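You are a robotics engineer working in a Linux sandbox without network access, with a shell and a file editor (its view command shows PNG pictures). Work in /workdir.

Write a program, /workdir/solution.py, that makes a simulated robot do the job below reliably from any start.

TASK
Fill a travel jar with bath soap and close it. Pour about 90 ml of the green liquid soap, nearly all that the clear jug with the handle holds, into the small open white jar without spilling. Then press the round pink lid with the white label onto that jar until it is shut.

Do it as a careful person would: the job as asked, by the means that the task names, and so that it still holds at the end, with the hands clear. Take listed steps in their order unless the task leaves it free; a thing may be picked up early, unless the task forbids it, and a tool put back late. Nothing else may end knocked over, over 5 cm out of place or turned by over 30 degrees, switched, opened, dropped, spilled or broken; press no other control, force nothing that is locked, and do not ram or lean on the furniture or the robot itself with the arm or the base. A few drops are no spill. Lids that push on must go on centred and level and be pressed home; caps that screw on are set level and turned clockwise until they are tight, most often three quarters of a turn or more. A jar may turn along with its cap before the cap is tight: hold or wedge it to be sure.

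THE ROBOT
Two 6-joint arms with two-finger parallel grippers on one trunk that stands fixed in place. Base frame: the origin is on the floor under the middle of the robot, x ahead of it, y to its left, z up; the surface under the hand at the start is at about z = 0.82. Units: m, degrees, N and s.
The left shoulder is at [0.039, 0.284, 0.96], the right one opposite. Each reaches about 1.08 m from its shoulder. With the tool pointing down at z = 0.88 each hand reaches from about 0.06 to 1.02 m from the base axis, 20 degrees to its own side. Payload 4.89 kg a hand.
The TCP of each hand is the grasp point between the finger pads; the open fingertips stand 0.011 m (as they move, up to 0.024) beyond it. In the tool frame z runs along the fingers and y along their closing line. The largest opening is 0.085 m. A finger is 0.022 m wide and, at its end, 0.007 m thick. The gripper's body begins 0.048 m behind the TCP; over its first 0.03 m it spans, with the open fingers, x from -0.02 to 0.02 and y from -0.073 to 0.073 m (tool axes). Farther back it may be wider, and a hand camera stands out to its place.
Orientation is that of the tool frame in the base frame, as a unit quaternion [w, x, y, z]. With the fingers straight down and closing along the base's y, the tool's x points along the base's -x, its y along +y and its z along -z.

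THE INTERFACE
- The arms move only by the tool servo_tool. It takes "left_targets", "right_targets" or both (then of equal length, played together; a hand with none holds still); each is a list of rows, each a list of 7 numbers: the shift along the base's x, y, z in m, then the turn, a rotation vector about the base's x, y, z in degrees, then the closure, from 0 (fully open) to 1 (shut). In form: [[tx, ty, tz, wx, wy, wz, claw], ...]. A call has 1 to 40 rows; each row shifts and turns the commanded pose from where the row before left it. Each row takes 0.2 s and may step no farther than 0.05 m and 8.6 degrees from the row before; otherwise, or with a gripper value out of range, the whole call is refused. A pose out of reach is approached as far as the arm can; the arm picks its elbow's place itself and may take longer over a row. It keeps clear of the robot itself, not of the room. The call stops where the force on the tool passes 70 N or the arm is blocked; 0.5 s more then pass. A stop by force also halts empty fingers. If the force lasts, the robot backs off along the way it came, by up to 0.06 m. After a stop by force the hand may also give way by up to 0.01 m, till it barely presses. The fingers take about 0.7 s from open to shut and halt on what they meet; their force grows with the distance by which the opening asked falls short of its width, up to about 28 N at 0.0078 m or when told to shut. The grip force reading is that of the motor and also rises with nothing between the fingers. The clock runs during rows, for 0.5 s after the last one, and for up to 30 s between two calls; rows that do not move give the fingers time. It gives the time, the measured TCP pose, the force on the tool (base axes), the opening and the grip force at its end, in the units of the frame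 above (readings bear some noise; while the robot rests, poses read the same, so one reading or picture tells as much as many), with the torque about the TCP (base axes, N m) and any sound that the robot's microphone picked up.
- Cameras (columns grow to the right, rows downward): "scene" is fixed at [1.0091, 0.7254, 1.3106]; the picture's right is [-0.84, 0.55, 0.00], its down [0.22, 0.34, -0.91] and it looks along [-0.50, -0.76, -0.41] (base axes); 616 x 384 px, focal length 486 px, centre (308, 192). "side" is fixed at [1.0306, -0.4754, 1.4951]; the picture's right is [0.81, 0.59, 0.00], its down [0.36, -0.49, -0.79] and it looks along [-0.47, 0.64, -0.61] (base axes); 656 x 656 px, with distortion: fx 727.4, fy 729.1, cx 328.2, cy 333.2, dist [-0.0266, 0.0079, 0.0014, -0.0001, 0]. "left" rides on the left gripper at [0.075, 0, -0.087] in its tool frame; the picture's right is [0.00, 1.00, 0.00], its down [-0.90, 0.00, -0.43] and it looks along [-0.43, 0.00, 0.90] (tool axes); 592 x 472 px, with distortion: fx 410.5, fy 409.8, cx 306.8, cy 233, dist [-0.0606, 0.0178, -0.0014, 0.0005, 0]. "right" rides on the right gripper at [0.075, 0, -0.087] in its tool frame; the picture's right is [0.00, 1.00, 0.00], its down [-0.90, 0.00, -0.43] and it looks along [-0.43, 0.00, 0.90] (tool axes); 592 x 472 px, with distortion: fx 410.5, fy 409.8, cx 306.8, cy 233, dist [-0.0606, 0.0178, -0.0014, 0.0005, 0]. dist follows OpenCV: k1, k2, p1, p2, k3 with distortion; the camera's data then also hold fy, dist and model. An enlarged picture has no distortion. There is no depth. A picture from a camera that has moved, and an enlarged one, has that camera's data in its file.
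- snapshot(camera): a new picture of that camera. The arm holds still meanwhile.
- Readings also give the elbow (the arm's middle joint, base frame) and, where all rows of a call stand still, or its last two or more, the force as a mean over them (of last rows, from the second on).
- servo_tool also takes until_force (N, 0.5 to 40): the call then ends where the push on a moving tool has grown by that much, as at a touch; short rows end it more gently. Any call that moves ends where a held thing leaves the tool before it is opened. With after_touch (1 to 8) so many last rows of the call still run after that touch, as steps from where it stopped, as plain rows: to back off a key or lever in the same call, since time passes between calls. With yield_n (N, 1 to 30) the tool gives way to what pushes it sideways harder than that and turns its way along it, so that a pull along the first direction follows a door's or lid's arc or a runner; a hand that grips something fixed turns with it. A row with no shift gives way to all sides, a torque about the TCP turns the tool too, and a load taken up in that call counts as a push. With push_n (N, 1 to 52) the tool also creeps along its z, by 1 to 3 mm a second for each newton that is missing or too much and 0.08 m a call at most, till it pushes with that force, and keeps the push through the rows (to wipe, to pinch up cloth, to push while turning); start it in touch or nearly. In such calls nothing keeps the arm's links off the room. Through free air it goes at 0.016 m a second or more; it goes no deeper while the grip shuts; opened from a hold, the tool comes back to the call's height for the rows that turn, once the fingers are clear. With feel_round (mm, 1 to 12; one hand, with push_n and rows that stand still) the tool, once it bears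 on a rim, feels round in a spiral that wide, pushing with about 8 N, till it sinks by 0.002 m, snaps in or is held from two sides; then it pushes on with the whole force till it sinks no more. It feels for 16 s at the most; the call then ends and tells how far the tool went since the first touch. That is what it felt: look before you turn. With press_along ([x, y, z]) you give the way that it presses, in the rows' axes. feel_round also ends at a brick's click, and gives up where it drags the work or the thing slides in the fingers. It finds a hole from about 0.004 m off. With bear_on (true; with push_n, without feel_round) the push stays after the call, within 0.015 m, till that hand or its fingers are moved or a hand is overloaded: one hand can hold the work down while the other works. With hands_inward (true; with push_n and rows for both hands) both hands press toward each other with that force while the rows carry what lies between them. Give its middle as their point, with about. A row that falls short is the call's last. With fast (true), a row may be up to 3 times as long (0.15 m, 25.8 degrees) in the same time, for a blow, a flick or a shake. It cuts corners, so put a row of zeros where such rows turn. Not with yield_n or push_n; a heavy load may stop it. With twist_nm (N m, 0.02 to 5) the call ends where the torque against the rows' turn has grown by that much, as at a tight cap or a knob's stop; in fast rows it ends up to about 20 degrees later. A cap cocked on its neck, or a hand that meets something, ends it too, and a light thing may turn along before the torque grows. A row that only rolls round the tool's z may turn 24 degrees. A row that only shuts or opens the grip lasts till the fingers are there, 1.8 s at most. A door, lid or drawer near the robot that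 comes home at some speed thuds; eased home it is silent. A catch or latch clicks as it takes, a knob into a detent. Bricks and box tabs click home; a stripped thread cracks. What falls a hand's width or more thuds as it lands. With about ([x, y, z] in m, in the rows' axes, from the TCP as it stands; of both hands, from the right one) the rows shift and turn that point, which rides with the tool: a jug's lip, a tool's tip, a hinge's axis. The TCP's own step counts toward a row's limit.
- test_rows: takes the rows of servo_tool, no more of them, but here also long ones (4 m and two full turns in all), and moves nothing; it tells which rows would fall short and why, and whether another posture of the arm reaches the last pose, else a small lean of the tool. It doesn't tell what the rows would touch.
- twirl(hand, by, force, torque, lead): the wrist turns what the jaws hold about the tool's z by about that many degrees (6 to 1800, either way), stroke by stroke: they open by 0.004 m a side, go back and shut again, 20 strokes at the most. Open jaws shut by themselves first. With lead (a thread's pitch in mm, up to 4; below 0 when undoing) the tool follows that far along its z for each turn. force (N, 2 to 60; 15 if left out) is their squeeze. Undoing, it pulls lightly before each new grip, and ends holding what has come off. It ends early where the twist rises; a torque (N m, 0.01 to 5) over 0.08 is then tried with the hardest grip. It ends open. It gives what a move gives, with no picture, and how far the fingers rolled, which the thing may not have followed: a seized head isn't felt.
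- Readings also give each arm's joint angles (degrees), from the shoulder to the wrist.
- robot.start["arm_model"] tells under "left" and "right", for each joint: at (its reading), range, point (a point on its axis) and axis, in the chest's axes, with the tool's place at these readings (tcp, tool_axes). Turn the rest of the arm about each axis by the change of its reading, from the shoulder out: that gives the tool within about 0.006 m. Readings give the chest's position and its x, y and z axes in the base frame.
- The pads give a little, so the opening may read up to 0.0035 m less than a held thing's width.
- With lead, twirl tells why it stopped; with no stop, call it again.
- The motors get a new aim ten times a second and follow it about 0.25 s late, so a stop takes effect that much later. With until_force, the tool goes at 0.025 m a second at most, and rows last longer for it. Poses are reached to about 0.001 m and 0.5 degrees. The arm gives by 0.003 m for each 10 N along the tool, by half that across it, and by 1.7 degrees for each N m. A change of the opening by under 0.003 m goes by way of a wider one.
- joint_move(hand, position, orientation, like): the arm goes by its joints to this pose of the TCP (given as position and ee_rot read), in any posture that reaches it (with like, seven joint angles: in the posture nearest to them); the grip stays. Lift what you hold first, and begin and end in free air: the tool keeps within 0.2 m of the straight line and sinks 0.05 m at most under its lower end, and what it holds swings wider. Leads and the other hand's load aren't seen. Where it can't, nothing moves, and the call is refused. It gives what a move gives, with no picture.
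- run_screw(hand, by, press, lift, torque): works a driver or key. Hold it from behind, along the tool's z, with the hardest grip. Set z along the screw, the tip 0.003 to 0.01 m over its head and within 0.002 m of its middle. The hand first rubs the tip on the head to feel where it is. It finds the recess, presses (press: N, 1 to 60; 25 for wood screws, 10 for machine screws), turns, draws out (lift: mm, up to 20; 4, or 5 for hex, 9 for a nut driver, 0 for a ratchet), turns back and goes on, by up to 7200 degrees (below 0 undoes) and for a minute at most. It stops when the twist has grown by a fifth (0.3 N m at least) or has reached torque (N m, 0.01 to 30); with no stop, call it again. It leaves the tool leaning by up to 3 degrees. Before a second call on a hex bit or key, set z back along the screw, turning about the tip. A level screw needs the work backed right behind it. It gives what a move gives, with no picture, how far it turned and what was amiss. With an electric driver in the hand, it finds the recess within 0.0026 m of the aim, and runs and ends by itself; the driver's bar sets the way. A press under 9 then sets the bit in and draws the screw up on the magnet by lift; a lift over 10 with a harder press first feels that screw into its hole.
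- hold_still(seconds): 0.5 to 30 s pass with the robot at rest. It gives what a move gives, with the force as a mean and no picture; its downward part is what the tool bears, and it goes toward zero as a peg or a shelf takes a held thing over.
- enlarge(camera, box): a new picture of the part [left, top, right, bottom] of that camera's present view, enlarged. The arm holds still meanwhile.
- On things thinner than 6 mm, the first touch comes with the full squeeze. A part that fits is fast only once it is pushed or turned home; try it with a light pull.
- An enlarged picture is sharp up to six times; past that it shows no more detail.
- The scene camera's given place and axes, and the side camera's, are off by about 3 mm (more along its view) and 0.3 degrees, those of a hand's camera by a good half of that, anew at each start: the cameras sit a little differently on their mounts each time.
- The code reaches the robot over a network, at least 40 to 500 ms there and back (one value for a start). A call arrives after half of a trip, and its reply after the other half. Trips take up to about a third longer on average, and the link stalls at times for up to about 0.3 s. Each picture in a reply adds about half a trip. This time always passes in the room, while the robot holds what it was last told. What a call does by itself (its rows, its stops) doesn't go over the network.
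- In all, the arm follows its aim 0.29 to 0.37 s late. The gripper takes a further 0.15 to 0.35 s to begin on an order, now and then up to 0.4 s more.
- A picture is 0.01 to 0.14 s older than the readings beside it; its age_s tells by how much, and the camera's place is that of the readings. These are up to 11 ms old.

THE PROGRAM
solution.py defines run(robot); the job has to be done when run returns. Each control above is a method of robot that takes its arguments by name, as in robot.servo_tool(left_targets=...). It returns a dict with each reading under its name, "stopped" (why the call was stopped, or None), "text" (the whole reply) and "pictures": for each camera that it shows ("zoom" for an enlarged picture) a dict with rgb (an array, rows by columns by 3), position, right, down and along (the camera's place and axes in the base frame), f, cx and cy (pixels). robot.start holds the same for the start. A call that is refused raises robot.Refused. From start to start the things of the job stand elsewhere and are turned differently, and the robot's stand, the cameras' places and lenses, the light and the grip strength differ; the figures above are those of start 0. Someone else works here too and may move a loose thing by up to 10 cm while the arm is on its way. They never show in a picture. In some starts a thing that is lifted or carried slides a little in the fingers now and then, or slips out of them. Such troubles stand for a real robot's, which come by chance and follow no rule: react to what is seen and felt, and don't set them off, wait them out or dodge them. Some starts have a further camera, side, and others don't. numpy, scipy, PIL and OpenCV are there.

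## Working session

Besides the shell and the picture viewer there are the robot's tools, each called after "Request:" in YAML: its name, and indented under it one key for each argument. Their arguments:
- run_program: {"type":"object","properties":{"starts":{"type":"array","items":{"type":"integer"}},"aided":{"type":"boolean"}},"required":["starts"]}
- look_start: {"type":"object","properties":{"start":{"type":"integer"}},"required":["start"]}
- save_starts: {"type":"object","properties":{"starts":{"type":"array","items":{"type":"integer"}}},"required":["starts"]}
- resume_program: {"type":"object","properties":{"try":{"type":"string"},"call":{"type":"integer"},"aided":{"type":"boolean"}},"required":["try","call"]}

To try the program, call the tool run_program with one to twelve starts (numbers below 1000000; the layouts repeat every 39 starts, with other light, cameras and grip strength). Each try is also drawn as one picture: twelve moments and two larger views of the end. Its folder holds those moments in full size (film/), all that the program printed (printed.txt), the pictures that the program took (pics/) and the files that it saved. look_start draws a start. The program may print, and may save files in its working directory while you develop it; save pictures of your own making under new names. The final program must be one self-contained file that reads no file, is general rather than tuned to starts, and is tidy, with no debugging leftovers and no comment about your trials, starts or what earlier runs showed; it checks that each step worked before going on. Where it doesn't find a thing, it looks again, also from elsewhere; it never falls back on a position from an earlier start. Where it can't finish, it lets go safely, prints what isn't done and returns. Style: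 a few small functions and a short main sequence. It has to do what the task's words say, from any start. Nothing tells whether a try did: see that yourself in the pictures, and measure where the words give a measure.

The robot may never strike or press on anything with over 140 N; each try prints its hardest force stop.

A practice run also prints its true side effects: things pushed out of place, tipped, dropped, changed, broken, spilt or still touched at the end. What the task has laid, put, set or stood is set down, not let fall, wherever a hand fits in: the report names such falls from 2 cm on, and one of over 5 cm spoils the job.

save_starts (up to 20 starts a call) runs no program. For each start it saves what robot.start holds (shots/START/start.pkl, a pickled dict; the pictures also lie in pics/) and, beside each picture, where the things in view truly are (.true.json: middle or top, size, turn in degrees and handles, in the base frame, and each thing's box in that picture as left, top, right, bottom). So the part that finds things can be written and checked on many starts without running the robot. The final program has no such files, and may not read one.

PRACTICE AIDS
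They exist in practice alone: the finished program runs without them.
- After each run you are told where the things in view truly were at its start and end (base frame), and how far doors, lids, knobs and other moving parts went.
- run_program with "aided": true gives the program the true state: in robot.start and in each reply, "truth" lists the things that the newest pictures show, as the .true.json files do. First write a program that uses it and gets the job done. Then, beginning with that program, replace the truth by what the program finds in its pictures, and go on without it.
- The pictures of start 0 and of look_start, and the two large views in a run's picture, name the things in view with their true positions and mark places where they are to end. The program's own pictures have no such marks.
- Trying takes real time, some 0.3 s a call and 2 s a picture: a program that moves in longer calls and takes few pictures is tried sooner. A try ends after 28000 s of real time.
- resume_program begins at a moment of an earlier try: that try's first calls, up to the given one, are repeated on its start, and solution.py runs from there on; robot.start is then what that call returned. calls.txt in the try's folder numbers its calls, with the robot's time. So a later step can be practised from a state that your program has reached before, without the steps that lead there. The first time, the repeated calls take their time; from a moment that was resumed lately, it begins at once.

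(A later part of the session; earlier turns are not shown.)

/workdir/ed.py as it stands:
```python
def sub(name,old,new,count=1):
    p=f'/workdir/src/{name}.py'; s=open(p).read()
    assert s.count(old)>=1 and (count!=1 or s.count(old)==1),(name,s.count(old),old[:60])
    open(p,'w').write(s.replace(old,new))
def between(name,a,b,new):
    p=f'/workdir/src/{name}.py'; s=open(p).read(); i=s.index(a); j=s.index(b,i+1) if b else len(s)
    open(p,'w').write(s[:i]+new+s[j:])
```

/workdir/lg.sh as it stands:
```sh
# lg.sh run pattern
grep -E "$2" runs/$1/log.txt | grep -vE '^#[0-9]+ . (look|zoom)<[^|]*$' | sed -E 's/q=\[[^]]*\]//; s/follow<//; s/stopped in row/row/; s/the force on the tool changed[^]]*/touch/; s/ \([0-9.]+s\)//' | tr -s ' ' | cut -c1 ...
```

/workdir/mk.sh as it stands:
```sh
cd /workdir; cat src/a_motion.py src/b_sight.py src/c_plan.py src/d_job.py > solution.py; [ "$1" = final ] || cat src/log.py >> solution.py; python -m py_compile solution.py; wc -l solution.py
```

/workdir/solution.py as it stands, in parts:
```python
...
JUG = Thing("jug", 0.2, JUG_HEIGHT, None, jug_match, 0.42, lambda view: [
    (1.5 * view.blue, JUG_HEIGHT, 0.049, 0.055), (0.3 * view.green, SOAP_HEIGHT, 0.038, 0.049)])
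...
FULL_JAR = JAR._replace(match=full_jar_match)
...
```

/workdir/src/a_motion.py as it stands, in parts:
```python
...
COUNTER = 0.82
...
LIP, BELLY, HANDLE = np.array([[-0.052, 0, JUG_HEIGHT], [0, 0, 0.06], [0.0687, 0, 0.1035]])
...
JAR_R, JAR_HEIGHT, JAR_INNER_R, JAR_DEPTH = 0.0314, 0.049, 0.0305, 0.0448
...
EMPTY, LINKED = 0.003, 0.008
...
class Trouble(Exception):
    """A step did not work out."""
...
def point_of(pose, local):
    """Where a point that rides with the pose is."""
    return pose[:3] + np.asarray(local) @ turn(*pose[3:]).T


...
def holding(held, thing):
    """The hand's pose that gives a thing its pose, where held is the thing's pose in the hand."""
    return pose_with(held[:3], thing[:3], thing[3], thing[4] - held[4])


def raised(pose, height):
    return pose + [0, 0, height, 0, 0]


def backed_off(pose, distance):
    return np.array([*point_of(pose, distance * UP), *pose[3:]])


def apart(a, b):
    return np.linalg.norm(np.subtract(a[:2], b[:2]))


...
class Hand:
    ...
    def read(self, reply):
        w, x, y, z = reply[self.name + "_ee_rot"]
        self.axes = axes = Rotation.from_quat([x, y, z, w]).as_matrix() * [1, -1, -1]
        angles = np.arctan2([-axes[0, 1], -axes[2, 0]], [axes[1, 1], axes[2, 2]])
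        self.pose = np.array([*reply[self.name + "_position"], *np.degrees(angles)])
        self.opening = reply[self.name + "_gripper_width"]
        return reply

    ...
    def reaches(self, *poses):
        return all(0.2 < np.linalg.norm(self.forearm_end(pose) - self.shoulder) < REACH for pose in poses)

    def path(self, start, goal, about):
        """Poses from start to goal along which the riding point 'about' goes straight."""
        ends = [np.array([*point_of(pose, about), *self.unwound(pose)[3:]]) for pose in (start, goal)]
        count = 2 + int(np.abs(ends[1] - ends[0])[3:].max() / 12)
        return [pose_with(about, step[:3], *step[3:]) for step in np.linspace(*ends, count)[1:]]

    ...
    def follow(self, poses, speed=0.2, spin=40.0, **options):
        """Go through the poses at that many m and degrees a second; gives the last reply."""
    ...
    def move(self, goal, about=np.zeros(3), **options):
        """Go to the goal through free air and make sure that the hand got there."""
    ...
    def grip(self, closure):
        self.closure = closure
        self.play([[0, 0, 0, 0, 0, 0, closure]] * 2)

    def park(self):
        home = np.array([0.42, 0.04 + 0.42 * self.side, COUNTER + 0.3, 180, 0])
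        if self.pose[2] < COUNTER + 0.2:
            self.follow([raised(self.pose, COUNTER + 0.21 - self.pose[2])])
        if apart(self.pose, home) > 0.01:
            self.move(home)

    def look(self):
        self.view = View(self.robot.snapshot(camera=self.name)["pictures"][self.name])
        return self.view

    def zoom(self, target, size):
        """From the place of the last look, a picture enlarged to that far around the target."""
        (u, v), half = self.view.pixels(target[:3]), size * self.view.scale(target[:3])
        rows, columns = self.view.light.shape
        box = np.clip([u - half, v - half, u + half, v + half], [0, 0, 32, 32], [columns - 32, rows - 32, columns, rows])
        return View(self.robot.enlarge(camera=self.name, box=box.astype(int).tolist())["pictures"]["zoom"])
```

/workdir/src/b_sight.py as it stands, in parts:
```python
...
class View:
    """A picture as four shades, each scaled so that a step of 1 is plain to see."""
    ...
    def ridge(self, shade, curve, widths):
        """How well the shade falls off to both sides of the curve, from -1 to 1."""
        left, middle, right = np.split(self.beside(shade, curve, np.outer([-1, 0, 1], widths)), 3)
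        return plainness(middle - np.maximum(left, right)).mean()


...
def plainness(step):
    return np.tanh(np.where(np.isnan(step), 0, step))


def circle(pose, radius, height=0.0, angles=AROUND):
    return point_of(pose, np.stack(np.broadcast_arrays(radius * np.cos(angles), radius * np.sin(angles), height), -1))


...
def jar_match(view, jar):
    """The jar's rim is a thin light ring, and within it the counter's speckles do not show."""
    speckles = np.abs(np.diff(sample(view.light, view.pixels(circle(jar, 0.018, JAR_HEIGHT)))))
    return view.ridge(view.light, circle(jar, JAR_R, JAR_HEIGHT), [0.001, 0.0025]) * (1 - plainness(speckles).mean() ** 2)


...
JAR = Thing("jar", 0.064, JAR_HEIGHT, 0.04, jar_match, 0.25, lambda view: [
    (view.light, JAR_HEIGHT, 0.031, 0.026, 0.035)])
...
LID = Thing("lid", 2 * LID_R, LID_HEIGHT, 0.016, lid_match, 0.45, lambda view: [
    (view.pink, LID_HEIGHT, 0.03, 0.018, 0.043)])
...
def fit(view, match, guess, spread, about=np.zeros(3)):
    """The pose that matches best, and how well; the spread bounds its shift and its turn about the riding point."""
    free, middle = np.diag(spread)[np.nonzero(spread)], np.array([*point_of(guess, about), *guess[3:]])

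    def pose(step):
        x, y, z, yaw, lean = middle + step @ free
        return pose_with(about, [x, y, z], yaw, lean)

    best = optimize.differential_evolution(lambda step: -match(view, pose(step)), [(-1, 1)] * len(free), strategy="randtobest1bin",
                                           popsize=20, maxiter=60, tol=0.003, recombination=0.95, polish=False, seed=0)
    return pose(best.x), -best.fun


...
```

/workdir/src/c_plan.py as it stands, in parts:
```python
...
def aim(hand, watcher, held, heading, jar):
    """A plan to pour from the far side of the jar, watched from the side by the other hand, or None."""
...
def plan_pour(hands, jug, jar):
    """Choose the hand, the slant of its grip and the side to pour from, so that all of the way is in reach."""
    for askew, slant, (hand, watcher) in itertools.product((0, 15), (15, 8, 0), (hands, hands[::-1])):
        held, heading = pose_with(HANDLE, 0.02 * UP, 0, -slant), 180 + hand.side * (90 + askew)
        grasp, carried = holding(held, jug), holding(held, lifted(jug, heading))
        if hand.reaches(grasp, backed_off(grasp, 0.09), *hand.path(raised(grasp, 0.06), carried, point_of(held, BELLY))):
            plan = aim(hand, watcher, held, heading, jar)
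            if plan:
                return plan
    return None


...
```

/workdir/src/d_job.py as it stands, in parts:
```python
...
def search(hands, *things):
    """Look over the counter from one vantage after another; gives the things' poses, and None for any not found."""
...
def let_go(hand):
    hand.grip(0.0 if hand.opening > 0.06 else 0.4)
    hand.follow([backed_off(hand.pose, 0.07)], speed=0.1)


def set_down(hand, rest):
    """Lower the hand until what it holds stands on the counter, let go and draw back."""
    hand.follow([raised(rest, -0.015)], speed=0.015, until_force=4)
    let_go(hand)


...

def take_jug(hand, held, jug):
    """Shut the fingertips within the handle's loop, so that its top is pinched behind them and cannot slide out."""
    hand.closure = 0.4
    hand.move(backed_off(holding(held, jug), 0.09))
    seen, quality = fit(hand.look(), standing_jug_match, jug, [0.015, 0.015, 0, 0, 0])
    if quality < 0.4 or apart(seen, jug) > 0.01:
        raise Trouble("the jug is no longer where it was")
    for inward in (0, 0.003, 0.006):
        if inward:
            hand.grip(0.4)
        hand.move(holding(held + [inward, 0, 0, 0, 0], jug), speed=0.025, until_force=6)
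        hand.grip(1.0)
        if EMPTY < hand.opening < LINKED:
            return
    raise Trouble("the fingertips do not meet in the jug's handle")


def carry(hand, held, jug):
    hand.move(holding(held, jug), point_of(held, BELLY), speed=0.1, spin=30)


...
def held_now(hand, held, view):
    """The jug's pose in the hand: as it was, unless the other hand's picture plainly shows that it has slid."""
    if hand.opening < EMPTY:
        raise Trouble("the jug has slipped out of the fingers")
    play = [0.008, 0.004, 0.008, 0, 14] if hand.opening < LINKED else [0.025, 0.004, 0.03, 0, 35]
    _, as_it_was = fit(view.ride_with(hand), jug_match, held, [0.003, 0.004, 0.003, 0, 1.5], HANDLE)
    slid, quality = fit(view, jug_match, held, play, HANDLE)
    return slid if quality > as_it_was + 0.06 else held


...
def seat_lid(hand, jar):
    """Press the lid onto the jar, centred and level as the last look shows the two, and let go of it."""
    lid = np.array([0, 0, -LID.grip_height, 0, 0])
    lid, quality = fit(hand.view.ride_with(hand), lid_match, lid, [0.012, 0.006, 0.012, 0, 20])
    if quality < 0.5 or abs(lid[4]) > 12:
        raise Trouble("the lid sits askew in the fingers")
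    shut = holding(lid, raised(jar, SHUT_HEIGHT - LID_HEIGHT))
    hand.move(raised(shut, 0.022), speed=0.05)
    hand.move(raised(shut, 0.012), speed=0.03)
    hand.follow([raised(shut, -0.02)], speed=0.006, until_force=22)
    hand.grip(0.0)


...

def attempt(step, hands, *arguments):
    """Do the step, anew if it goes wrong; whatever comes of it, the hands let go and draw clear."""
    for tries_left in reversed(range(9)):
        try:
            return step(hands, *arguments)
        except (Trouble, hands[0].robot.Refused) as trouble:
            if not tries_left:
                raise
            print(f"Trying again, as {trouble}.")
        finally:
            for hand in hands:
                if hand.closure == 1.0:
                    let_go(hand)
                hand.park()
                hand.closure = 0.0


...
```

```bash
cd /workdir && grep -h "left the tool" runs/01[2-9]_*/log.txt | sed -E 's/q=\[[^]]*\]//' | cut -c1-170 | head -40
```

```text
#23 l follow<move<carry t=38.1 p=[0.6183, 0.1004, 1.0682] w=0.0001 F=[-0.2, 0.1, -1.8]  ['stopped in row 8 (left hand): the held thing left the tool; the commanded pose i
#80 r follow<move<travel t=120.1 p=[0.7767, -0.1543, 0.9047] w=0.0 F=[-0.2, 0.9, 0.2]  ['stopped in row 3 (right hand): the held thing left the tool; the commanded pose i
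#100 r follow<move<travel t=153.7 p=[0.7219, -0.0024, 0.9079] w=0.0 F=[-0.3, 0.2, -0.4]  ['stopped in row 7 (right hand): the held thing left the tool; the commanded pose
#111 r follow<move<travel t=199.3 p=[0.7565, -0.064, 0.9065] w=0.0 F=[-0.1, -0.8, -1.2]  ['stopped in row 8 (right hand): the held thing left the tool; the commanded pose
#110 r follow<move<travel t=181.4 p=[0.6319, -0.0501, 0.9038] w=0.0 F=[0.9, -0.2, -0.4]  ['stopped in row 8 (right hand): the held thing left the tool; the commanded pose
#133 r follow<move<travel t=220.3 p=[0.6174, -0.0014, 0.9058] w=0.0 F=[-0.3, -0.3, -0.2]  ['stopped in row 11 (right hand): the held thing left the tool; the commanded po
#153 r follow<move<pick_up t=255.4 p=[0.6275, -0.0473, 0.9051] w=0.0001 F=[0.0, 0.6, 0.3]  ['stopped in row 4 (right hand): the held thing left the tool; the commanded po
```

```bash
cd /workdir && grep -H "Trying again" runs/*/printed.txt | cut -c1-150; ls runs | tr '\n' ' '; ls runs/019_start8
```

```text
runs/007_start5/printed.txt:Trying again, as the right hand was held up: stopped in row 8 (right hand): the held thing left the tool; the commanded po
runs/007_start5/printed.txt:Trying again, as the right hand was held up: stopped in row 8 (right hand): the held thing left the tool; the commanded po
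runs/007_start8/printed.txt:Trying again, as the right hand was held up: stopped in row 7 (right hand): the force on the tool changed by as much as wa
runs/008_start0/printed.txt:Trying again, as the jug is no longer where it was.
runs/008_start0/printed.txt:Trying again, as the jug is no longer where it was.
runs/008_start0/printed.txt:Trying again, as the jug is no longer where it was.
runs/008_start0/printed.txt:Trying again, as the jug is no longer where it was.
runs/008_start0/printed.txt:Trying again, as the jug is no longer where it was.
runs/008_start15/printed.txt:Trying again, as the jug is no longer where it was.
runs/008_start15/printed.txt:Trying again, as the jug is no longer where it was.
runs/008_start15/printed.txt:Trying again, as the jug is no longer where it was.
runs/008_start15/printed.txt:Trying again, as the jug is no longer where it was.
runs/008_start15/printed.txt:Trying again, as the jug is no longer where it was.
runs/008_start23/printed.txt:Trying again, as the jug has slid far in the fingers.
runs/008_start23/printed.txt:Trying again, as the right hand was held up: stopped in row 10 (right hand): the held thing left the tool; the commanded 
runs/008_start23/printed.txt:Trying again, as the right hand was held up: stopped in row 4 (right hand): the held thing left the tool; the commanded p
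runs/008_start23/printed.txt:Trying again, as the lid is nowhere to be seen.
runs/008_start23/printed.txt:Trying again, as the lid is nowhere to be seen.
runs/008_start23/printed.txt:Trying again, as the lid is nowhere to be seen.
runs/008_start5/printed.txt:Trying again, as the left hand does not reach [  0.64   0.05   1.   284.54  72.28].
runs/008_start5/printed.txt:Trying again, as the jar is no longer under the jug.
runs/008_start7/printed.txt:Trying again, as the right hand was held up: stopped in row 1 (right hand): the held thing left the tool; the commanded po
runs/008_start7/printed.txt:Trying again, as the lid is nowhere to be seen.
runs/008_start7/printed.txt:Trying again, as the lid is nowhere to be seen.
runs/008_start7/printed.txt:Trying again, as the lid is nowhere to be seen.
runs/008_start7/printed.txt:Trying again, as the lid is nowhere to be seen.
runs/008_start8/printed.txt:Trying again, as the left hand was held up: stopped in row 16 (left hand): the held thing left the tool; the commanded pos
runs/008_start8/printed.txt:Trying again, as the jug is nowhere to be seen.
runs/008_start8/printed.txt:Trying again, as the jug is nowhere to be seen.
runs/008_start8/printed.txt:Trying again, as the jug is nowhere to be seen.
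runs/008_start8/printed.txt:Trying again, as the jug is nowhere to be seen.
runs/011_start7/printed.txt:Trying again, as the lid lay upside down.
runs/012_start0/printed.txt:Trying again, as the jug has slid far in the fingers.
runs/012_start5/printed.txt:Trying again, as the left hand was held up: stopped in row 8 (left hand): the held thing left the tool; the commanded pose
runs/012_start5/printed.txt:Trying again, as the jug is nowhere to be seen.
runs/012_start5/printed.txt:Trying again, as the jug is nowhere to be seen.
runs/012_start5/printed.txt:Trying again, as the jug is nowhere to be seen.
runs/012_start5/printed.txt:Trying again, as the jug is nowhere to be seen.
runs/012_start8/printed.txt:Trying again, as the jug has slid far in the fingers.
runs/012_start8/printed.txt:Trying again, as the jar is no longer under the jug.
runs/012_start8/printed.txt:Trying again, as too little soap has come into the jar.
runs/015_start0/printed.txt:Trying again, as the jug has slid far in the fingers.
runs/015_start0/printed.txt:Trying again, as the jug has slid far in the fingers.
runs/015_start2/printed.txt:Trying again, as the lid is not home on the jar.
runs/015_start2/printed.txt:Trying again, as the lid is nowhere to be seen.
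runs/015_start2/printed.txt:Trying again, as the lid is nowhere to be seen.
runs/015_start2/printed.txt:Trying again, as the lid is nowhere to be seen.
runs/015_start2/printed.txt:Trying again, as the lid is nowhere to be seen.
runs/015_start5/printed.txt:Trying again, as the jug has slid far in the fingers.
runs/015_start5/printed.txt:Trying again, as the jug has slid far in the fingers.
runs/015_start7/printed.txt:Trying again, as the right hand was held up: stopped in row 3 (right hand): the held thing left the tool; the commanded po
runs/015_start7/printed.txt:Trying again, as the right hand was held up: stopped in row 7 (right hand): the held thing left the tool; the commanded po
runs/017_start2/printed.txt:Trying again, as the lid had to come off again.
runs/018_start53/printed.txt:Trying again, as the jug has slid far in the fingers.
runs/018_start53/printed.txt:Trying again, as the right hand was held up: stopped in row 8 (right hand): the held thing left the tool; the commanded p
runs/018_start57/printed.txt:Trying again, as the jug has slid far in the fingers.
runs/019_start0/printed.txt:Trying again, as the jug has slipped in the fingers.
runs/019_start23/printed.txt:Trying again, as the jug has slipped in the fingers.
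runs/019_start23/printed.txt:Trying again, as the right hand was held up: stopped in row 8 (right hand): the held thing left the tool; the commanded p
runs/019_start23/printed.txt:Trying again, as the right hand was held up: stopped in row 11 (right hand): the held thing left the tool; the commanded 
runs/019_start23/printed.txt:Trying again, as the right hand was held up: stopped in row 4 (right hand): the held thing left the tool; the commanded p
003_start21 003_start9 004_start9 005_start9 006_start0 006_start1 006_start10 006_start15 006_start17 006_start2 006_start22 006_start3 006_start5 006_start7 007_start1 007_start5 007_start8 008_start0 008_start10 008_start15 008_start2 008_start21 008_start23 008_start5 008_start7 008_start8 009_start1 009_start23 009_start5 010_start23 010_start5 010_start8 011_start7 012_start0 012_start15 012_start16 012_start23 012_start24 012_start26 012_start4 012_start5 012_start6 012_start8 013_start5 014_start0 014_start23 014_start44 014_start47 014_start5 014_start8 015_start0 015_start2 015_start23 015_start47 015_start5 015_start7 016_start2 017_start2 018_start40 018_start42 018_start48 018_start49 018_start50 018_start51 018_start52 018_start53 018_start56 018_start57 018_start58 018_start59 019_start0 019_start2 019_start21 019_start23 019_start5 019_start53 019_start57 019_start8 calls.txt
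film
film.png
log.txt
piclog.json
pics
printed.txt
solution.py
```

```bash
cd /workdir && cat > mv.py <<'E'
import glob,re,numpy as np
for f in sorted(glob.glob('runs/01[2-9]_*/log.txt')):
    last={}
    for l in open(f):
        for n,c in re.findall(r'\| (\w+) \((\[.*?\])',l):
            c=np.array(eval(c))
            if n in last and np.linalg.norm(c-last[n][0])>0.015 and abs(c[2]-last[n][0][2])<0.002 and c[2]<0.885 and 'carry' not in l:
                print(f[5:-8],n,last[n][0],last[n][1],'->',c,l[:40].strip())
            last[n]=(c,l[:30].strip())
E
python mv.py
```

```text
(no output)
```

```bash
cd /workdir && cat > mv.py <<'E'
import glob,re,numpy as np,os
for d in sorted(glob.glob('runs/0*_*')):
    f=d+'/log.txt'
    if not os.path.exists(f): print('nolog',d); continue
    last={};k=0
    for l in open(f):
        for n,c in re.findall(r'\| (\w+) \((\[.*?\])',l):
            c=np.array(eval(c));k+=1
            if n in last and np.linalg.norm(c-last[n][0])>0.008 and abs(c[2]-last[n][0][2])<0.003 and c[2]<0.885:
                print(f[5:-8],n,last[n][0],last[n][1],'->',c,l[:40].strip())
            last[n]=(c,l[:30].strip())
    if not k: print('notruth',d)
E
python mv.py
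```

```text
nolog runs/003_start21
nolog runs/003_start9
nolog runs/004_start9
nolog runs/005_start9
nolog runs/006_start0
nolog runs/006_start1
nolog runs/006_start10
nolog runs/006_start15
nolog runs/006_start17
nolog runs/006_start2
nolog runs/006_start22
nolog runs/006_start3
nolog runs/006_start5
nolog runs/006_start7
007_start5 lid [ 0.7   -0.181  0.825] #75 r grip<pick_up<shut_jar t= -> [ 0.729 -0.181  0.825] #76 r follow<move<pick_up t=124.2 p=[0.7
007_start5 lid [ 0.729 -0.182  0.825] #90 r grip<pick_up<shut_jar t= -> [ 0.782 -0.117  0.825] #91 r follow<move<pick_up t=148.2 p=[0.7
007_start8 jar [ 0.873 -0.228  0.845] #1 l follow<move<park t=2.5 p= -> [ 0.825 -0.213  0.845] #20 r follow<move<pick_up t=29.9 p=[0.87
notruth runs/009_start1
notruth runs/009_start23
notruth runs/009_start5
notruth runs/010_start23
notruth runs/010_start5
notruth runs/010_start8
012_start23 jug [0.721 0.255 0.885] #69 l follow<set_down<fill_jar -> [0.721 0.244 0.883] #70 l grip<set_down<fill_jar t=122.7 p=[
notruth runs/013_start5
notruth runs/014_start0
notruth runs/014_start23
notruth runs/014_start44
notruth runs/014_start47
notruth runs/014_start5
notruth runs/014_start8
```

```bash
cd /workdir && grep -nE '^#(1[0-9]|2[0-9]) |spot' runs/007_start8/log.txt | head -40 | sed -E 's/q=\[[^]]*\]//' | cut -c1-260; echo; sh lg.sh 019_start8 '' 230 | sed -n 8,42p
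```

```text
4:    spot jug None (0.2s)
5:#4 r zoom<spot<survey
7:    spot jar [ 0.8749 -0.2289  0.82    0.      0.    ] (0.3s)
11:#8 l zoom<spot<survey
13:    spot jug [0.7335 0.2761 0.82   0.     0.    ] (0.5s)
15:#10 l follow<move<approach t=18.0 p=[0.7633, 0.3068, 1.1164] w=0.0848 F=[-0.2, -0.4, 0.4]  
16:#11 l look<approach<find_handle
17:#12 l zoom<spot<approach
19:    spot jug [0.7336 0.2751 0.82   0.     0.    ] (0.4s)
20:#13 l zoom<find_handle<fill_jar
21:#14 l follow<move<park t=21.8 p=[0.4212, 0.461, 1.1197] w=0.0848 F=[-0.4, 1.0, 0.7]  
23:#15 r follow<move<bring_in_reach t=24.8 p=[0.5948, -0.0026, 1.2351] w=0.0851 F=[0.7, -0.4, 0.6]  
24:#16 r look<bring_in_reach<fill_jar
25:#17 r follow<move<approach t=28.0 p=[0.8963, -0.2636, 0.9897] w=0.0851 F=[1.0, 0.3, -0.5]  
26:#18 r look<approach<pick_up
27:#19 r zoom<spot<approach
29:    spot jar [ 0.8726 -0.2288  0.82    0.      0.    ] (0.3s)
30:#20 r follow<move<pick_up t=29.9 p=[0.872, -0.2279, 0.8986] w=0.0851 F=[-0.1, 0.6, -0.4]   | jar ([0.825, -0.213, 0.845], 70.0, 0)
31:#21 r follow<move<pick_up t=31.9 p=[0.8727, -0.2288, 0.8796] w=0.0851 F=[1.7, 0.1, 3.0]  ['stopped in row 7 (right hand): the force on the tool changed by as much as was asked; the commanded '] | jar ([0.825, -0.213, 0.845], 70.0, 1)
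32:#22 r follow<park t=33.4 p=[0.8724, -0.2299, 1.0281] w=0.0851 F=[0.3, 0.0, -0.1]   | jar ([0.825, -0.213, 0.845], 70.0, 0)
33:#23 r follow<move<park t=37.1 p=[0.421, -0.379, 1.1215] w=0.0851 F=[-0.4, -0.1, -0.8]  
34:#24 r follow<move<survey t=39.7 p=[0.646, -0.2012, 1.2453] w=0.0851 F=[0.6, 0.2, -0.3]  
35:#25 r look<survey<fill_jar
36:    spot jug None (0.2s)
37:#26 r zoom<spot<survey
39:    spot jar [ 0.8262 -0.2136  0.82    0.      0.    ] (0.3s)
40:#27 r follow<move<park t=42.9 p=[0.4173, -0.3786, 1.1185] w=0.0851 F=[-0.8, 0.0, 0.5]  
41:#28 l follow<move<survey t=45.5 p=[0.6461, 0.2478, 1.2469] w=0.0848 F=[0.0, 0.2, -0.3]  
42:#29 l look<survey<fill_jar
43:#30 l zoom<spot<survey
45:    spot jug [0.7331 0.2759 0.82   0.     0.    ] (0.3s)
49:#34 l zoom<spot<approach
51:    spot jug [0.7331 0.2745 0.82   0.     0.    ] (0.3s)
59:#41 r zoom<spot<approach
61:    spot jar [ 0.8243 -0.2141  0.82    0.      0.    ] (0.3s)
97:#67 r zoom<spot<approach
99:    spot jar [0.6909 0.0018 0.82   0.     0.    ] (0.3s)
189:#106 r zoom<spot<survey
191:    spot lid [ 0.7505 -0.1314  0.82    0.      0.    ] (0.3s)
192:#107 r zoom<spot<survey

 fit jug_match [0.7331 0.276 0.82 0. 0. ] q=0.58
 spot jug [0.7331 0.276 0.82 0. 0. ]
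#9 l move<park t=14.8 p=[0.4204, 0.4607, 1.1175] w=0.0848 F=[0.6, 0.0, 0.0] 
#10 l move<approach t=17.9 p=[0.7637, 0.3059, 1.1159] w=0.0848 F=[0.2, 0.0, 0.4] 
 fit jug_match [0.7333 0.2747 0.82 0. 0. ] q=0.60
 spot jug [0.7333 0.2747 0.82 0. 0. ]
#14 l move<park t=21.8 p=[0.4214, 0.4608, 1.1193] w=0.0848 F=[-0.6, -0.2, -0.1] 
 fit handle_match [ 0.7333 0.2747 0.82 166.8996 0. ] q=0.84
#15 r move<bring_in_reach t=25.6 p=[0.5943, -0.003, 1.2358] w=0.0851 F=[0.2, -0.7, 0.0] 
#17 r move<travel t=27.6 p=[0.594, -0.0015, 1.2353] w=0.0851 F=[0.9, 0.2, -0.6] 
#18 r move<travel t=30.7 p=[0.8909, -0.2558, 0.9959] w=0.0851 F=[0.1, -0.2, 0.2] 
#19 r move<travel t=32.2 p=[0.891, -0.2557, 0.9037] w=0.0851 F=[-0.2, -0.1, 1.0] 
 fit jar_match [ 0.8724 -0.2282 0.8206 120.0979 0. ] q=0.81
#21 r move<pick_up t=33.8 p=[0.8731, -0.2289, 0.8887] w=0.0851 F=[-0.4, -0.4, -0.4] 
#22 r move<pick_up t=35.7 p=[0.8729, -0.228, 0.8609] w=0.0851 F=[-0.3, 0.2, -0.4] 
#23 r grip<pick_up<bring_in_reach t=38.1 p=[0.8729, -0.228, 0.861] w=0.0627 F=[-0.5, 0.2, 0.4] 
#24 r move<pick_up t=39.4 p=[0.8718, -0.2297, 0.9057] w=0.0627 F=[0.3, -0.3, 0.1] | jar ([0.872, -0.23, 0.889], 73.0, 0)
#25 r move<travel t=42.1 p=[0.7204, 0.0034, 0.9056] w=0.0627 F=[-0.3, -1.2, -0.6] | jar ([0.72, 0.003, 0.889], 133.0, 1)
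#26 r move<put_at t=43.4 p=[0.6884, 0.0009, 0.8794] w=0.0627 F=[0.6, 0.2, -0.4] | jar ([0.688, 0.001, 0.863], 133.0, 1)
#27 r set_down<put_at t=45.6 p=[0.688, 0.0025, 0.8613] w=0.0627 F=[-0.9, -0.1, 0.8] ['row 8 (right hand): touch] | jar ([0.688, 0.002, 0.845], 133.0, 0)
#28 r grip<let_go<set_down t=47.1 p=[0.688, 0.0025, 0.8613] w=0.0854 F=[-0.2, 0.4, 0.4] 
#29 r let_go<set_down t=48.6 p=[0.6883, 0.0029, 0.9321] w=0.0854 F=[-0.2, 0.6, -0.2] 
#30 r park<bring_in_reach t=50.0 p=[0.6869, 0.0041, 1.0298] w=0.0854 F=[-0.7, -0.4, -0.2] 
#31 r move<park t=53.1 p=[0.4201, -0.3821, 1.1196] w=0.0854 F=[-0.7, -0.7, -0.3] 
#32 l move<take_jug t=55.4 p=[0.6492, 0.2935, 0.9929] w=0.0514 F=[0.1, -0.6, 0.4] 
 fit standing_jug_match [ 0.7362 0.2763 0.82 166.8996 0. ] q=0.96
#34 l move<take_jug t=60.2 p=[0.6706, 0.2909, 0.9022] w=0.0514 F=[0.2, 0.2, 0.4] 
#35 l grip<take_jug<fill_jar t=62.3 p=[0.6706, 0.2908, 0.9023] w=0.0059 F=[0.0, -1.1, 0.0] 
#36 l move<carry t=63.8 p=[0.6707, 0.2894, 0.9648] w=0.0059 F=[-0.7, 0.4, -2.0] | jug ([0.714, 0.279, 0.945], 77.0, 0)
#37 l move<carry t=69.9 p=[0.7342, 0.2407, 1.0492] w=0.0059 F=[-0.4, 1.4, -2.0] | jug ([0.734, 0.262, 1.005], -180.0, 40)
#38 l move<carry t=73.8 p=[0.6878, -0.0537, 1.0303] w=0.0059 F=[-0.7, 0.4, -1.4] | jug ([0.688, -0.045, 0.982], -180.0, 56)
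#39 r move<take_places t=76.3 p=[0.471, -0.0348, 1.0965] w=0.0854 F=[0.2, -0.5, -0.8] | jug ([0.688, -0.044, 0.982], -180.0, 56)
 fit jar_match [0.6895 0.002 0.82 0. 0. ] q=0.93
 spot jar [0.6895 0.002 0.82 0. 0. ]
#42 r zoom<fill_up<fill_jar | jug ([0.688, -0.045, 0.982], -180.0, 56)
```

```bash
cd /workdir && cat > hq.py <<'E'
import glob,re,sys
for f in sorted(glob.glob(f'runs/{sys.argv[1]}_*/log.txt')):
    L=open(f).read().split('\n'); out=[]
    for i,l in enumerate(L):
        if l.strip().startswith('held_now'):
            out.append(max(float(re.search(r'q=(\S+)',L[i-k]).group(1)) for k in (1,2)))
    print(f[5:-8],' '.join(f'{q:.2f}' for q in out), '| standing', re.findall(r'standing_jug_match.*q=(\S+)','\n'.join(L)))
E
python hq.py 019; python hq.py 018
```

```text
019_start0 0.48 0.55 0.65 0.64 0.62 0.62 0.62 0.62 0.61 0.60 0.60 | standing ['0.88', '0.87']
019_start2 0.61 0.63 0.56 0.55 0.52 0.50 0.50 0.51 0.52 0.53 0.52 | standing ['0.93']
019_start21 0.61 0.59 0.59 0.57 0.59 0.55 0.54 0.52 0.53 0.52 0.48 0.49 | standing ['0.85']
019_start23 0.55 0.58 0.54 0.54 0.55 0.54 0.54 0.48 0.50 0.50 0.49 0.48 | standing ['0.83', '0.82']
019_start5 0.47 0.46 0.55 0.54 0.57 0.59 0.57 0.59 0.57 0.57 0.57 0.55 0.57 | standing ['0.99']
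019_start53 0.53 0.56 0.44 0.44 0.42 0.43 0.42 0.41 0.42 0.42 0.41 0.42 | standing ['0.81']
019_start57 0.62 0.60 0.51 0.51 0.51 0.53 0.54 0.53 0.53 0.52 0.51 | standing ['0.74']
019_start8 0.60 0.64 0.64 0.64 0.63 0.61 0.55 0.53 0.54 0.52 0.51 0.50 0.50 | standing ['0.96']
018_start40  | standing ['0.89']
018_start42  | standing ['0.91']
018_start48  | standing ['0.95']
018_start49  | standing ['0.80']
018_start50  | standing ['0.81']
018_start51  | standing ['0.81']
018_start52  | standing ['0.84']
018_start53  | standing ['0.94', '0.97']
018_start56  | standing ['0.62']
018_start57  | standing ['0.74', '0.73']
018_start58  | standing ['0.99']
018_start59  | standing ['0.73']
```

```bash
cd /workdir && cat > e2.py <<'E'
from ed import *
sub('a_motion','''        box = np.clip([u - half, v - half, u + half, v + half], [0, 0, 32, 32], [columns - 32, rows - 32, columns, rows])
        return View(self.robot.enlarge(camera=self.name, box=box.astype(int).tolist())["pictures"]["zoom"])
''','''        box = np.array([u - half, v - half, u + half, v + half], int)
        box = box.clip([0, 0, 32, 32], [columns - 32, rows - 32, columns, rows])
        return View(self.robot.enlarge(camera=self.name, box=box.tolist())["pictures"]["zoom"])
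''')
sub('b_sight','''    return view.ridge(view.light, circle(jar, JAR_R, JAR_HEIGHT), [0.001, 0.0025]) * (1 - plainness(speckles).mean() ** 2)
''','''    rim = view.ridge(view.light, circle(jar, JAR_R, JAR_HEIGHT), [0.001, 0.0025])
    return rim * (1 - plainness(speckles).mean() ** 2)
''')
between('b_sight','    best = optimize.diff','    return pose(best.x)','''    best = optimize.differential_evolution(
        lambda step: -match(view, pose(step)), [(-1, 1)] * len(free),
        strategy="randtobest1bin", popsize=20, maxiter=60, tol=0.003, recombination=0.95, polish=False, seed=0)
''')
sub('c_plan','''        if hand.reaches(grasp, backed_off(grasp, 0.09), *hand.path(raised(grasp, 0.06), carried, point_of(held, BELLY))):
            plan = aim(hand, watcher, held, heading, jar)
            if plan:
                return plan
''','''        way_up = hand.path(raised(grasp, 0.06), carried, point_of(held, BELLY))
        plan = aim(hand, watcher, held, heading, jar)
        if plan and hand.reaches(backed_off(grasp, 0.09), grasp, *way_up):
            return plan
''')
between('d_job','def take_jug','def carry','''def check_jug_stands(hand, jug):
    seen, quality = fit(hand.look(), standing_jug_match, jug, [0.015, 0.015, 0, 0, 0])
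    if quality < 0.3 or apart(seen, jug) > 0.01:
        raise Trouble("the jug is no longer where it was")


def take_jug(hand, held, jug):
    """Shut the fingertips within the handle's loop, so that its top is pinched behind them."""
    hand.closure = 0.4
    hand.move(backed_off(holding(held, jug), 0.09))
    check_jug_stands(hand, jug)
    for inward in (0, 0.003, 0.006):
        hand.move(holding(held + [inward, 0, 0, 0, 0], jug), speed=0.025, until_force=6)
        check_jug_stands(hand, jug)
        hand.grip(1.0)
        if EMPTY < hand.opening < LINKED:
            return
        hand.grip(0.4)
    raise Trouble("the fingertips do not meet in the jug's handle")


''')
sub('d_job','''    return slid if quality > as_it_was + 0.06 else held
''','''    if max(quality, as_it_was) < 0.2:
        raise Trouble("the jug is not to be seen in the hand")
    return slid if quality > as_it_was + 0.06 else held
''')
sub('d_job','''    hand.follow([raised(shut, -0.02)], speed=0.006, until_force=22)
''','''    if not hand.follow([raised(shut, -0.02)], speed=0.006, until_force=22)["stopped"]:
        raise Trouble("the lid meets no jar")
''')
between('d_job','def attempt',None,'''def withdraw(hand):
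    """Let go of what the hand still holds, once that bears on something, and draw clear."""
    if hand.closure == 1.0 and hand.opening > EMPTY:
        set_down(hand, raised(hand.pose, COUNTER + LID.grip_height - hand.pose[2]))
    elif hand.closure == 1.0:
        let_go(hand)
    hand.park()
    hand.closure = 0.0


def attempt(step, hands, *arguments):
    """Do the step, anew if it goes wrong; whatever comes of it, the hands end empty and clear."""
    for tries_left in reversed(range(9)):
        try:
            return step(hands, *arguments)
        except (Trouble, hands[0].robot.Refused) as trouble:
            if not tries_left:
                raise
            print(f"Trying again, as {trouble}.")
        finally:
            for hand in hands:
                withdraw(hand)


def run(robot):
    hands = Hand(robot, "left"), Hand(robot, "right")
    undone = "The pouring is not finished and the jar is not shut"
    try:
        jug = attempt(fill_jar, hands)
        undone = "The jar is filled but not shut"
        attempt(shut_jar, hands, jug)
        undone = "The jar is filled and shut, but not back in its place"
        for hand in hands:
            if JAR in hand.taken_at:
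                attempt(put_jar_back, hands, hand, jug)
        print("The jar is filled and shut.")
    except (Trouble, robot.Refused) as trouble:
        print(f"{undone}: {trouble}.")
''')
E
python e2.py && sh mk.sh final && python chk.py; grep -h "seat_lid<shut_jar" runs/01[89]_*/log.txt | grep follow | sed -E 's/q=\[[^]]*\]//' | cut -c1-230
```

```text
792 solution.py
unused top ['run']
once top ['TOLERANCE_ML', 'LABEL_R', 'CARRY_TILT', 'FINGERTIP', 'LID_ON_JAR', 'REACH', 'WRIST_ASIDE', 'SHOULDER', 'WRIST_AHEAD', 'CAMERA_LEAN', 'JAR_R', 'JAR_DEPTH']
unused methods []
unused methods []
unused methods []
85 functions; longest [(24, 'fill_jar'), (18, 'shut_jar'), (18, 'pour'), (15, 'turn_lid_over'), (14, 'run')]
#85 r follow<seat_lid<shut_jar t=147.9 p=[0.7441, -0.0505, 0.8745] w=0.0719 F=[0.4, 0.4, 0.3]  ['heard: snap', 'stopped in row 26 (right hand): the force on the tool changed by as much as was asked; the commanded'] | jar ([0.744, 
#87 r follow<seat_lid<shut_jar t=157.1 p=[0.6216, -0.0147, 0.8795] w=0.0718 F=[-0.6, 0.6, 0.9]  ['heard: snap', 'stopped in row 22 (right hand): the force on the tool changed by as much as was asked; the commanded'] | lid ([0.621,
#90 r follow<seat_lid<shut_jar t=142.7 p=[0.5774, 0.1146, 0.8794] w=0.0721 F=[0.2, 1.1, 1.0]  ['heard: snap', 'stopped in row 24 (right hand): the force on the tool changed by as much as was asked; the commanded'] | lid ([0.575, 0
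#84 r follow<seat_lid<shut_jar t=134.5 p=[0.7396, -0.0151, 0.8794] w=0.0721 F=[-0.6, -0.4, 0.8]  ['heard: snap', 'stopped in row 23 (right hand): the force on the tool changed by as much as was asked; the commanded'] | lid ([0.739
#85 r follow<seat_lid<shut_jar t=143.4 p=[0.6863, 0.0496, 0.8807] w=0.0722 F=[0.8, -0.6, 1.2]  ['heard: snap', 'stopped in row 24 (right hand): the force on the tool changed by as much as was asked; the commanded'] | jar ([0.684, 
#89 r follow<seat_lid<shut_jar t=135.9 p=[0.6566, -0.0565, 0.8786] w=0.0714 F=[0.3, 0.1, 2.0]  ['heard: snap', 'stopped in row 23 (right hand): the force on the tool changed by as much as was asked; the commanded'] | jar ([0.654, 
#81 r follow<seat_lid<shut_jar t=132.0 p=[0.7385, 0.0076, 0.8795] w=0.0707 F=[0.7, 0.5, 1.3]  ['heard: snap', 'stopped in row 23 (right hand): the force on the tool changed by as much as was asked; the commanded'] | lid ([0.741, 0
#133 r follow<seat_lid<shut_jar t=242.8 p=[0.7425, -0.0163, 0.8802] w=0.0702 F=[-0.5, -0.1, 0.8]  ['heard: snap', 'stopped in row 22 (right hand): the force on the tool changed by as much as was asked; the commanded'] | lid ([0.74
#98 r follow<seat_lid<shut_jar t=175.1 p=[0.6399, 0.1514, 0.879] w=0.0721 F=[-0.3, -0.4, 0.9]  ['heard: snap', 'stopped in row 24 (right hand): the force on the tool changed by as much as was asked; the commanded'] | lid ([0.642, 
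#113 r follow<seat_lid<shut_jar t=219.8 p=[0.6421, -0.0132, 0.8798] w=0.0719 F=[-0.1, -0.3, 1.1]  ['heard: snap', 'stopped in row 22 (right hand): the force on the tool changed by as much as was asked; the commanded'] | lid ([0.64
#81 r follow<seat_lid<shut_jar t=126.7 p=[0.6578, -0.0053, 0.8788] w=0.0717 F=[0.8, 1.0, 0.7]  ['heard: snap', 'stopped in row 23 (right hand): the force on the tool changed by as much as was asked; the commanded'] | jar ([0.658, 
#87 r follow<seat_lid<shut_jar t=175.6 p=[0.6922, -0.0501, 0.8711] w=0.0706 F=[-0.3, -2.3, 18.4]  ['heard: snap'] | jar ([0.692, -0.05, 0.844], -94.0, 0) | lid ([0.692, -0.05, 0.868], -11.0, 0)
#103 r follow<seat_lid<shut_jar t=183.7 p=[0.7495, -0.0339, 0.8793] w=0.0721 F=[-0.3, 1.3, 0.7]  ['heard: snap', 'stopped in row 23 (right hand): the force on the tool changed by as much as was asked; the commanded'] | lid ([0.748
#79 r follow<seat_lid<shut_jar t=143.4 p=[0.8884, -0.2624, 0.8792] w=0.0716 F=[-1.2, -0.3, 3.2]  ['heard: snap', 'stopped in row 25 (right hand): the force on the tool changed by as much as was asked; the commanded'] | lid ([0.888
#97 l follow<seat_lid<shut_jar t=154.6 p=[0.8045, 0.1056, 0.8829] w=0.0713 F=[0.1, -1.1, 2.7]  ['stopped in row 21 (left hand): the force on the tool changed by as much as was asked; the commanded '] | jar ([0.801, 0.106, 0.845], 
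#179 r follow<seat_lid<shut_jar t=303.1 p=[0.5985, 0.1662, 0.88] w=0.0705 F=[0.7, 0.6, 0.8]  ['heard: snap', 'stopped in row 26 (right hand): the force on the tool changed by as much as was asked; the commanded'] | jar ([0.6, 0.16
#83 r follow<seat_lid<shut_jar t=120.0 p=[0.7889, 0.0127, 0.8708] w=0.0713 F=[-0.4, 2.1, 17.6]  ['heard: snap'] | jar ([0.788, 0.014, 0.844], 1.0, 0) | lid ([0.788, 0.014, 0.868], -67.0, 0)
#80 r follow<seat_lid<shut_jar t=136.5 p=[0.7418, -0.016, 0.8793] w=0.072 F=[-0.4, -0.5, 1.0]  ['heard: snap', 'stopped in row 23 (right hand): the force on the tool changed by as much as was asked; the commanded'] | lid ([0.742, 
#78 r follow<seat_lid<shut_jar t=145.0 p=[0.6421, -0.0132, 0.8796] w=0.0718 F=[0.1, -0.8, 2.1]  ['heard: snap', 'stopped in row 23 (right hand): the force on the tool changed by as much as was asked; the commanded'] | lid ([0.643,
#99 r follow<seat_lid<shut_jar t=156.6 p=[0.6881, 0.0026, 0.8717] w=0.072 F=[-0.3, -0.2, 17.8]  ['heard: snap'] | jar ([0.688, 0.003, 0.844], 133.0, 0) | lid ([0.688, 0.003, 0.868], 0.0, 0)
```

```bash
cd /workdir && cat > e2.py <<'E'
from ed import *
sub('d_job','''    if not hand.follow([raised(shut, -0.02)], speed=0.006, until_force=22)["stopped"]:
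''','''    reply = hand.follow([raised(shut, -0.02)], speed=0.006, until_force=22)
    if not reply["stopped"] and reply[hand.name + "_wrist_force"][2] < 6:
''')
sub('d_job','''            return
        hand.grip(0.4)
''','''            return
''')
sub('d_job','''    for inward in (0, 0.003, 0.006):
''','''    for inward in (0, 0.003, 0.006):
        if inward:
            hand.grip(0.4)
''')
E
python e2.py && sh mk.sh && cat >> solution.py <<'E'

# dev: pretend that things were elsewhere when they were seen from afar
_search, _find_handle, _N = search, find_handle, {}
def _once(key):
    _N[key] = _N.get(key, 0) + 1
    return _N[key] == 1
_rng = np.random.default_rng()
def _off(d):
    a = _rng.uniform(0, 2 * np.pi); o = np.array([d * np.cos(a), d * np.sin(a), 0, 0, 0]); print('offset', o[:2].round(3)); return o
def find_handle(hands, jug):
    jug = _find_handle(hands, jug)
    return jug + _off(0.04) if _once('handle') else jug
def search(hands, *things):
    r = _search(hands, *things)
    if things == (JUG, JAR) and _N.get('handle') and _once('jar'):
        r[1] = r[1] + _off(0.08)
    if things == (LID, FULL_JAR) and _once('lid'):
        r = [r[0] + _off(0.09), r[1] + _off(0.06)]
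    return r
E
python -m py_compile solution.py
```

```text
862 solution.py
```

Request:
run_program:
  starts: [56,20,11,25]
  aided: true

```text
start 56: the program ran to its end; ended at 227 s after 139 calls; force stops 0; side effects: none; picture: runs/020_start56/film.png
truly, at the start (base frame, m): water jug middle [0.664, 0.371, 0.883], turned -64.0 degrees; face cream jar middle [0.642, 0.151, 0.845], turned -68.0 degrees; lid middle [0.7, -0.13, 0.825], turned 0.0 degrees
truly, at the end (base frame, m): water jug middle [0.663, 0.374, 0.883], turned -64.0 degrees; face cream jar middle [0.641, 0.151, 0.845], turned -68.0 degrees; hand towel middle [0.33, -0.616, 1.06], its own corners [[0.519, -0.605, 0.871], [0.143, -0.611, 0.874], [0.145, -0.635, 0.902], [0.504, -0.632, 0.905]], 5% lying open
truly, parts that move: hair dryer switch slides from 0 (shut) to 12 (open) mm: -0 at the start, -0 to -0 on the way, -0 at the end; makeup drawer slides from 0 (shut) to 370 (open) mm: 0 at the start, 0 to 0 on the way, 0 at the end; washcloth drawer slides from 0 (shut) to 370 (open) mm: -0 at the start, -0 to -0 on the way, -0 at the end; curling iron clamp turns from 0 (shut) to 18 (open) degrees: -0 at the start, -0 to -0 on the way, -0 at the end; jewelry cleaner start key slides from 0 (shut) to 2 (open) mm: -0 at the start, -0 to -0 on the way, -0 at the end; hair drawer slides from 0 (shut) to 370 (open) mm: 0 at the start, 0 to 0 on the way, 0 at the end; jewelry cleaner lid turns from 0 (shut) to 105 (open) degrees: -0 at the start, -0 to -0 on the way, -0 at the end; curling iron switch slides from 0 (shut) to 12 (open) mm: 0 at the start, 0 to 0 on the way, 0 at the end
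offset [-0.019  0.035]
Trying again, as the jug is no longer where it was.
offset [0.056 0.057]
The jar holds about 91 ml.
offset [-0.06  -0.067]
offset [0.053 0.028]
The jar is filled and shut.

start 20: the program ran to its end; ended at 209 s after 147 calls; force stops 0; side effects: none; picture: runs/020_start20/film.png
truly, at the start (base frame, m): water jug middle [0.603, 0.226, 0.883], turned 163.0 degrees; face cream jar middle [0.693, -0.05, 0.845], turned -92.0 degrees; lid middle [0.65, -0.18, 0.825], turned 0.0 degrees; silver bangle middle [0.85, -0.37, 0.824], turned 0.0 degrees; jewelry cleaner start key middle [0.89, -0.208, 0.87], slid to -0.0 (shut 0.0, open 0.002); sink stopper middle [0.82, 0.215, 0.835], turned 0.0 degrees; sponge middle [0.85, 0.06, 0.836]; gold ring middle [0.84, -0.13, 0.823], turned 0.0 degrees; jewelry cleaner lid middle [0.979, -0.221, 0.926], turned to -0.0 degrees (shut 0.0, open 105.0)
truly, at the end (base frame, m): water jug middle [0.604, 0.227, 0.883], turned 163.0 degrees; face cream jar middle [0.692, -0.053, 0.845], turned -92.0 degrees; hand towel middle [0.28, -0.666, 1.06], its own corners [[0.469, -0.655, 0.871], [0.093, -0.661, 0.874], [0.095, -0.685, 0.902], [0.454, -0.682, 0.905]], 5% lying open
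truly, parts that move: jewelry cleaner start key slides from 0 (shut) to 2 (open) mm: -0 at the start, -0 to -0 on the way, -0 at the end; jewelry cleaner lid turns from 0 (shut) to 105 (open) degrees: -0 at the start, -0 to -0 on the way, -0 at the end; hair dryer switch slides from 0 (shut) to 12 (open) mm: -0 at the start, -0 to -0 on the way, -0 at the end; curling iron clamp turns from 0 (shut) to 18 (open) degrees: -0 at the start, -0 to -0 on the way, -0 at the end; makeup drawer slides from 0 (shut) to 370 (open) mm: 0 at the start, 0 to 0 on the way, 0 at the end; hair drawer slides from 0 (shut) to 370 (open) mm: 0 at the start, 0 to 0 on the way, 0 at the end; curling iron switch slides from 0 (shut) to 12 (open) mm: 0 at the start, 0 to 0 on the way, 0 at the end
offset [ 0.022 -0.033]
Trying again, as the jug is no longer where it was.
offset [0.064 0.048]
Trying again, as the jug is no longer where it was.
The jar holds about 91 ml.
offset [-0.08   0.042]
offset [-0.019  0.057]
The jar is filled and shut.

start 11: the program ran to its end; ended at 212 s after 131 calls; force stops 0; side effects: none; picture: runs/020_start11/film.png
truly, at the start (base frame, m): water jug middle [0.594, 0.389, 0.883], turned 62.0 degrees; face cream jar middle [0.685, 0.049, 0.845], turned 29.0 degrees; lid middle [0.65, -0.13, 0.825], turned 0.0 degrees
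truly, at the end (base frame, m): water jug middle [0.595, 0.388, 0.883], turned 61.0 degrees; face cream jar middle [0.684, 0.049, 0.845], turned 29.0 degrees; hand towel middle [0.28, -0.616, 1.06], its own corners [[0.469, -0.605, 0.871], [0.093, -0.611, 0.874], [0.095, -0.635, 0.902], [0.454, -0.632, 0.905]], 5% lying open
truly, parts that move: hair dryer switch slides from 0 (shut) to 12 (open) mm: -0 at the start, -0 to -0 on the way, -0 at the end; makeup drawer slides from 0 (shut) to 370 (open) mm: 0 at the start, 0 to 0 on the way, 0 at the end; jewelry cleaner start key slides from 0 (shut) to 2 (open) mm: -0 at the start, -0 to -0 on the way, -0 at the end; jewelry cleaner lid turns from 0 (shut) to 105 (open) degrees: -0 at the start, -0 to -0 on the way, -0 at the end; curling iron clamp turns from 0 (shut) to 18 (open) degrees: -0 at the start, -0 to -0 on the way, -0 at the end; hair drawer slides from 0 (shut) to 370 (open) mm: 0 at the start, 0 to 0 on the way, 0 at the end; curling iron switch slides from 0 (shut) to 12 (open) mm: 0 at the start, 0 to 0 on the way, 0 at the end
offset [-0.018 -0.036]
Trying again, as the jug is no longer where it was.
offset [ 0.003 -0.08 ]
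The jar holds about 92 ml.
offset [-0.048  0.076]
offset [-0.026  0.054]
The jar is filled and shut.

start 25: the program ran to its end; ended at 205 s after 131 calls; force stops 0; side effects: none; picture: runs/020_start25/film.png
truly, at the start (base frame, m): water jug middle [0.626, 0.171, 0.883], turned 41.0 degrees; face cream jar middle [0.692, -0.073, 0.845], turned 86.0 degrees; lid middle [0.65, -0.18, 0.825], turned 0.0 degrees; jewelry cleaner start key middle [0.89, -0.208, 0.87], slid to -0.0 (shut 0.0, open 0.002); gold ring middle [0.84, -0.13, 0.823], turned 0.0 degrees; silver bangle middle [0.85, -0.37, 0.824], turned 0.0 degrees; jewelry cleaner lid middle [0.979, -0.221, 0.926], turned to -0.0 degrees (shut 0.0, open 105.0); sink stopper middle [0.82, 0.215, 0.835], turned 0.0 degrees
truly, at the end (base frame, m): water jug middle [0.625, 0.17, 0.883], turned 42.0 degrees; face cream jar middle [0.691, -0.073, 0.845], turned 86.0 degrees; hand towel middle [0.28, -0.666, 1.06], its own corners [[0.469, -0.655, 0.871], [0.093, -0.661, 0.874], [0.095, -0.685, 0.902], [0.454, -0.682, 0.905]], 5% lying open
truly, parts that move: jewelry cleaner start key slides from 0 (shut) to 2 (open) mm: -0 at the start, -0 to -0 on the way, -0 at the end; jewelry cleaner lid turns from 0 (shut) to 105 (open) degrees: -0 at the start, -0 to -0 on the way, -0 at the end; hair dryer switch slides from 0 (shut) to 12 (open) mm: -0 at the start, -0 to -0 on the way, -0 at the end; curling iron clamp turns from 0 (shut) to 18 (open) degrees: -0 at the start, -0 to -0 on the way, -0 at the end; makeup drawer slides from 0 (shut) to 370 (open) mm: 0 at the start, 0 to 0 on the way, 0 at the end; curling iron switch slides from 0 (shut) to 12 (open) mm: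 0 at the start, 0 to 0 on the way, 0 at the end; hair drawer slides from 0 (shut) to 370 (open) mm: 0 at the start, 0 to 0 on the way, 0 at the end
offset [-0.039 -0.006]
Trying again, as the jug is no longer where it was.
offset [-0.01   0.079]
The jar holds about 92 ml.
offset [0.055 0.071]
offset [ 0.015 -0.058]
The jar is filled and shut.
```

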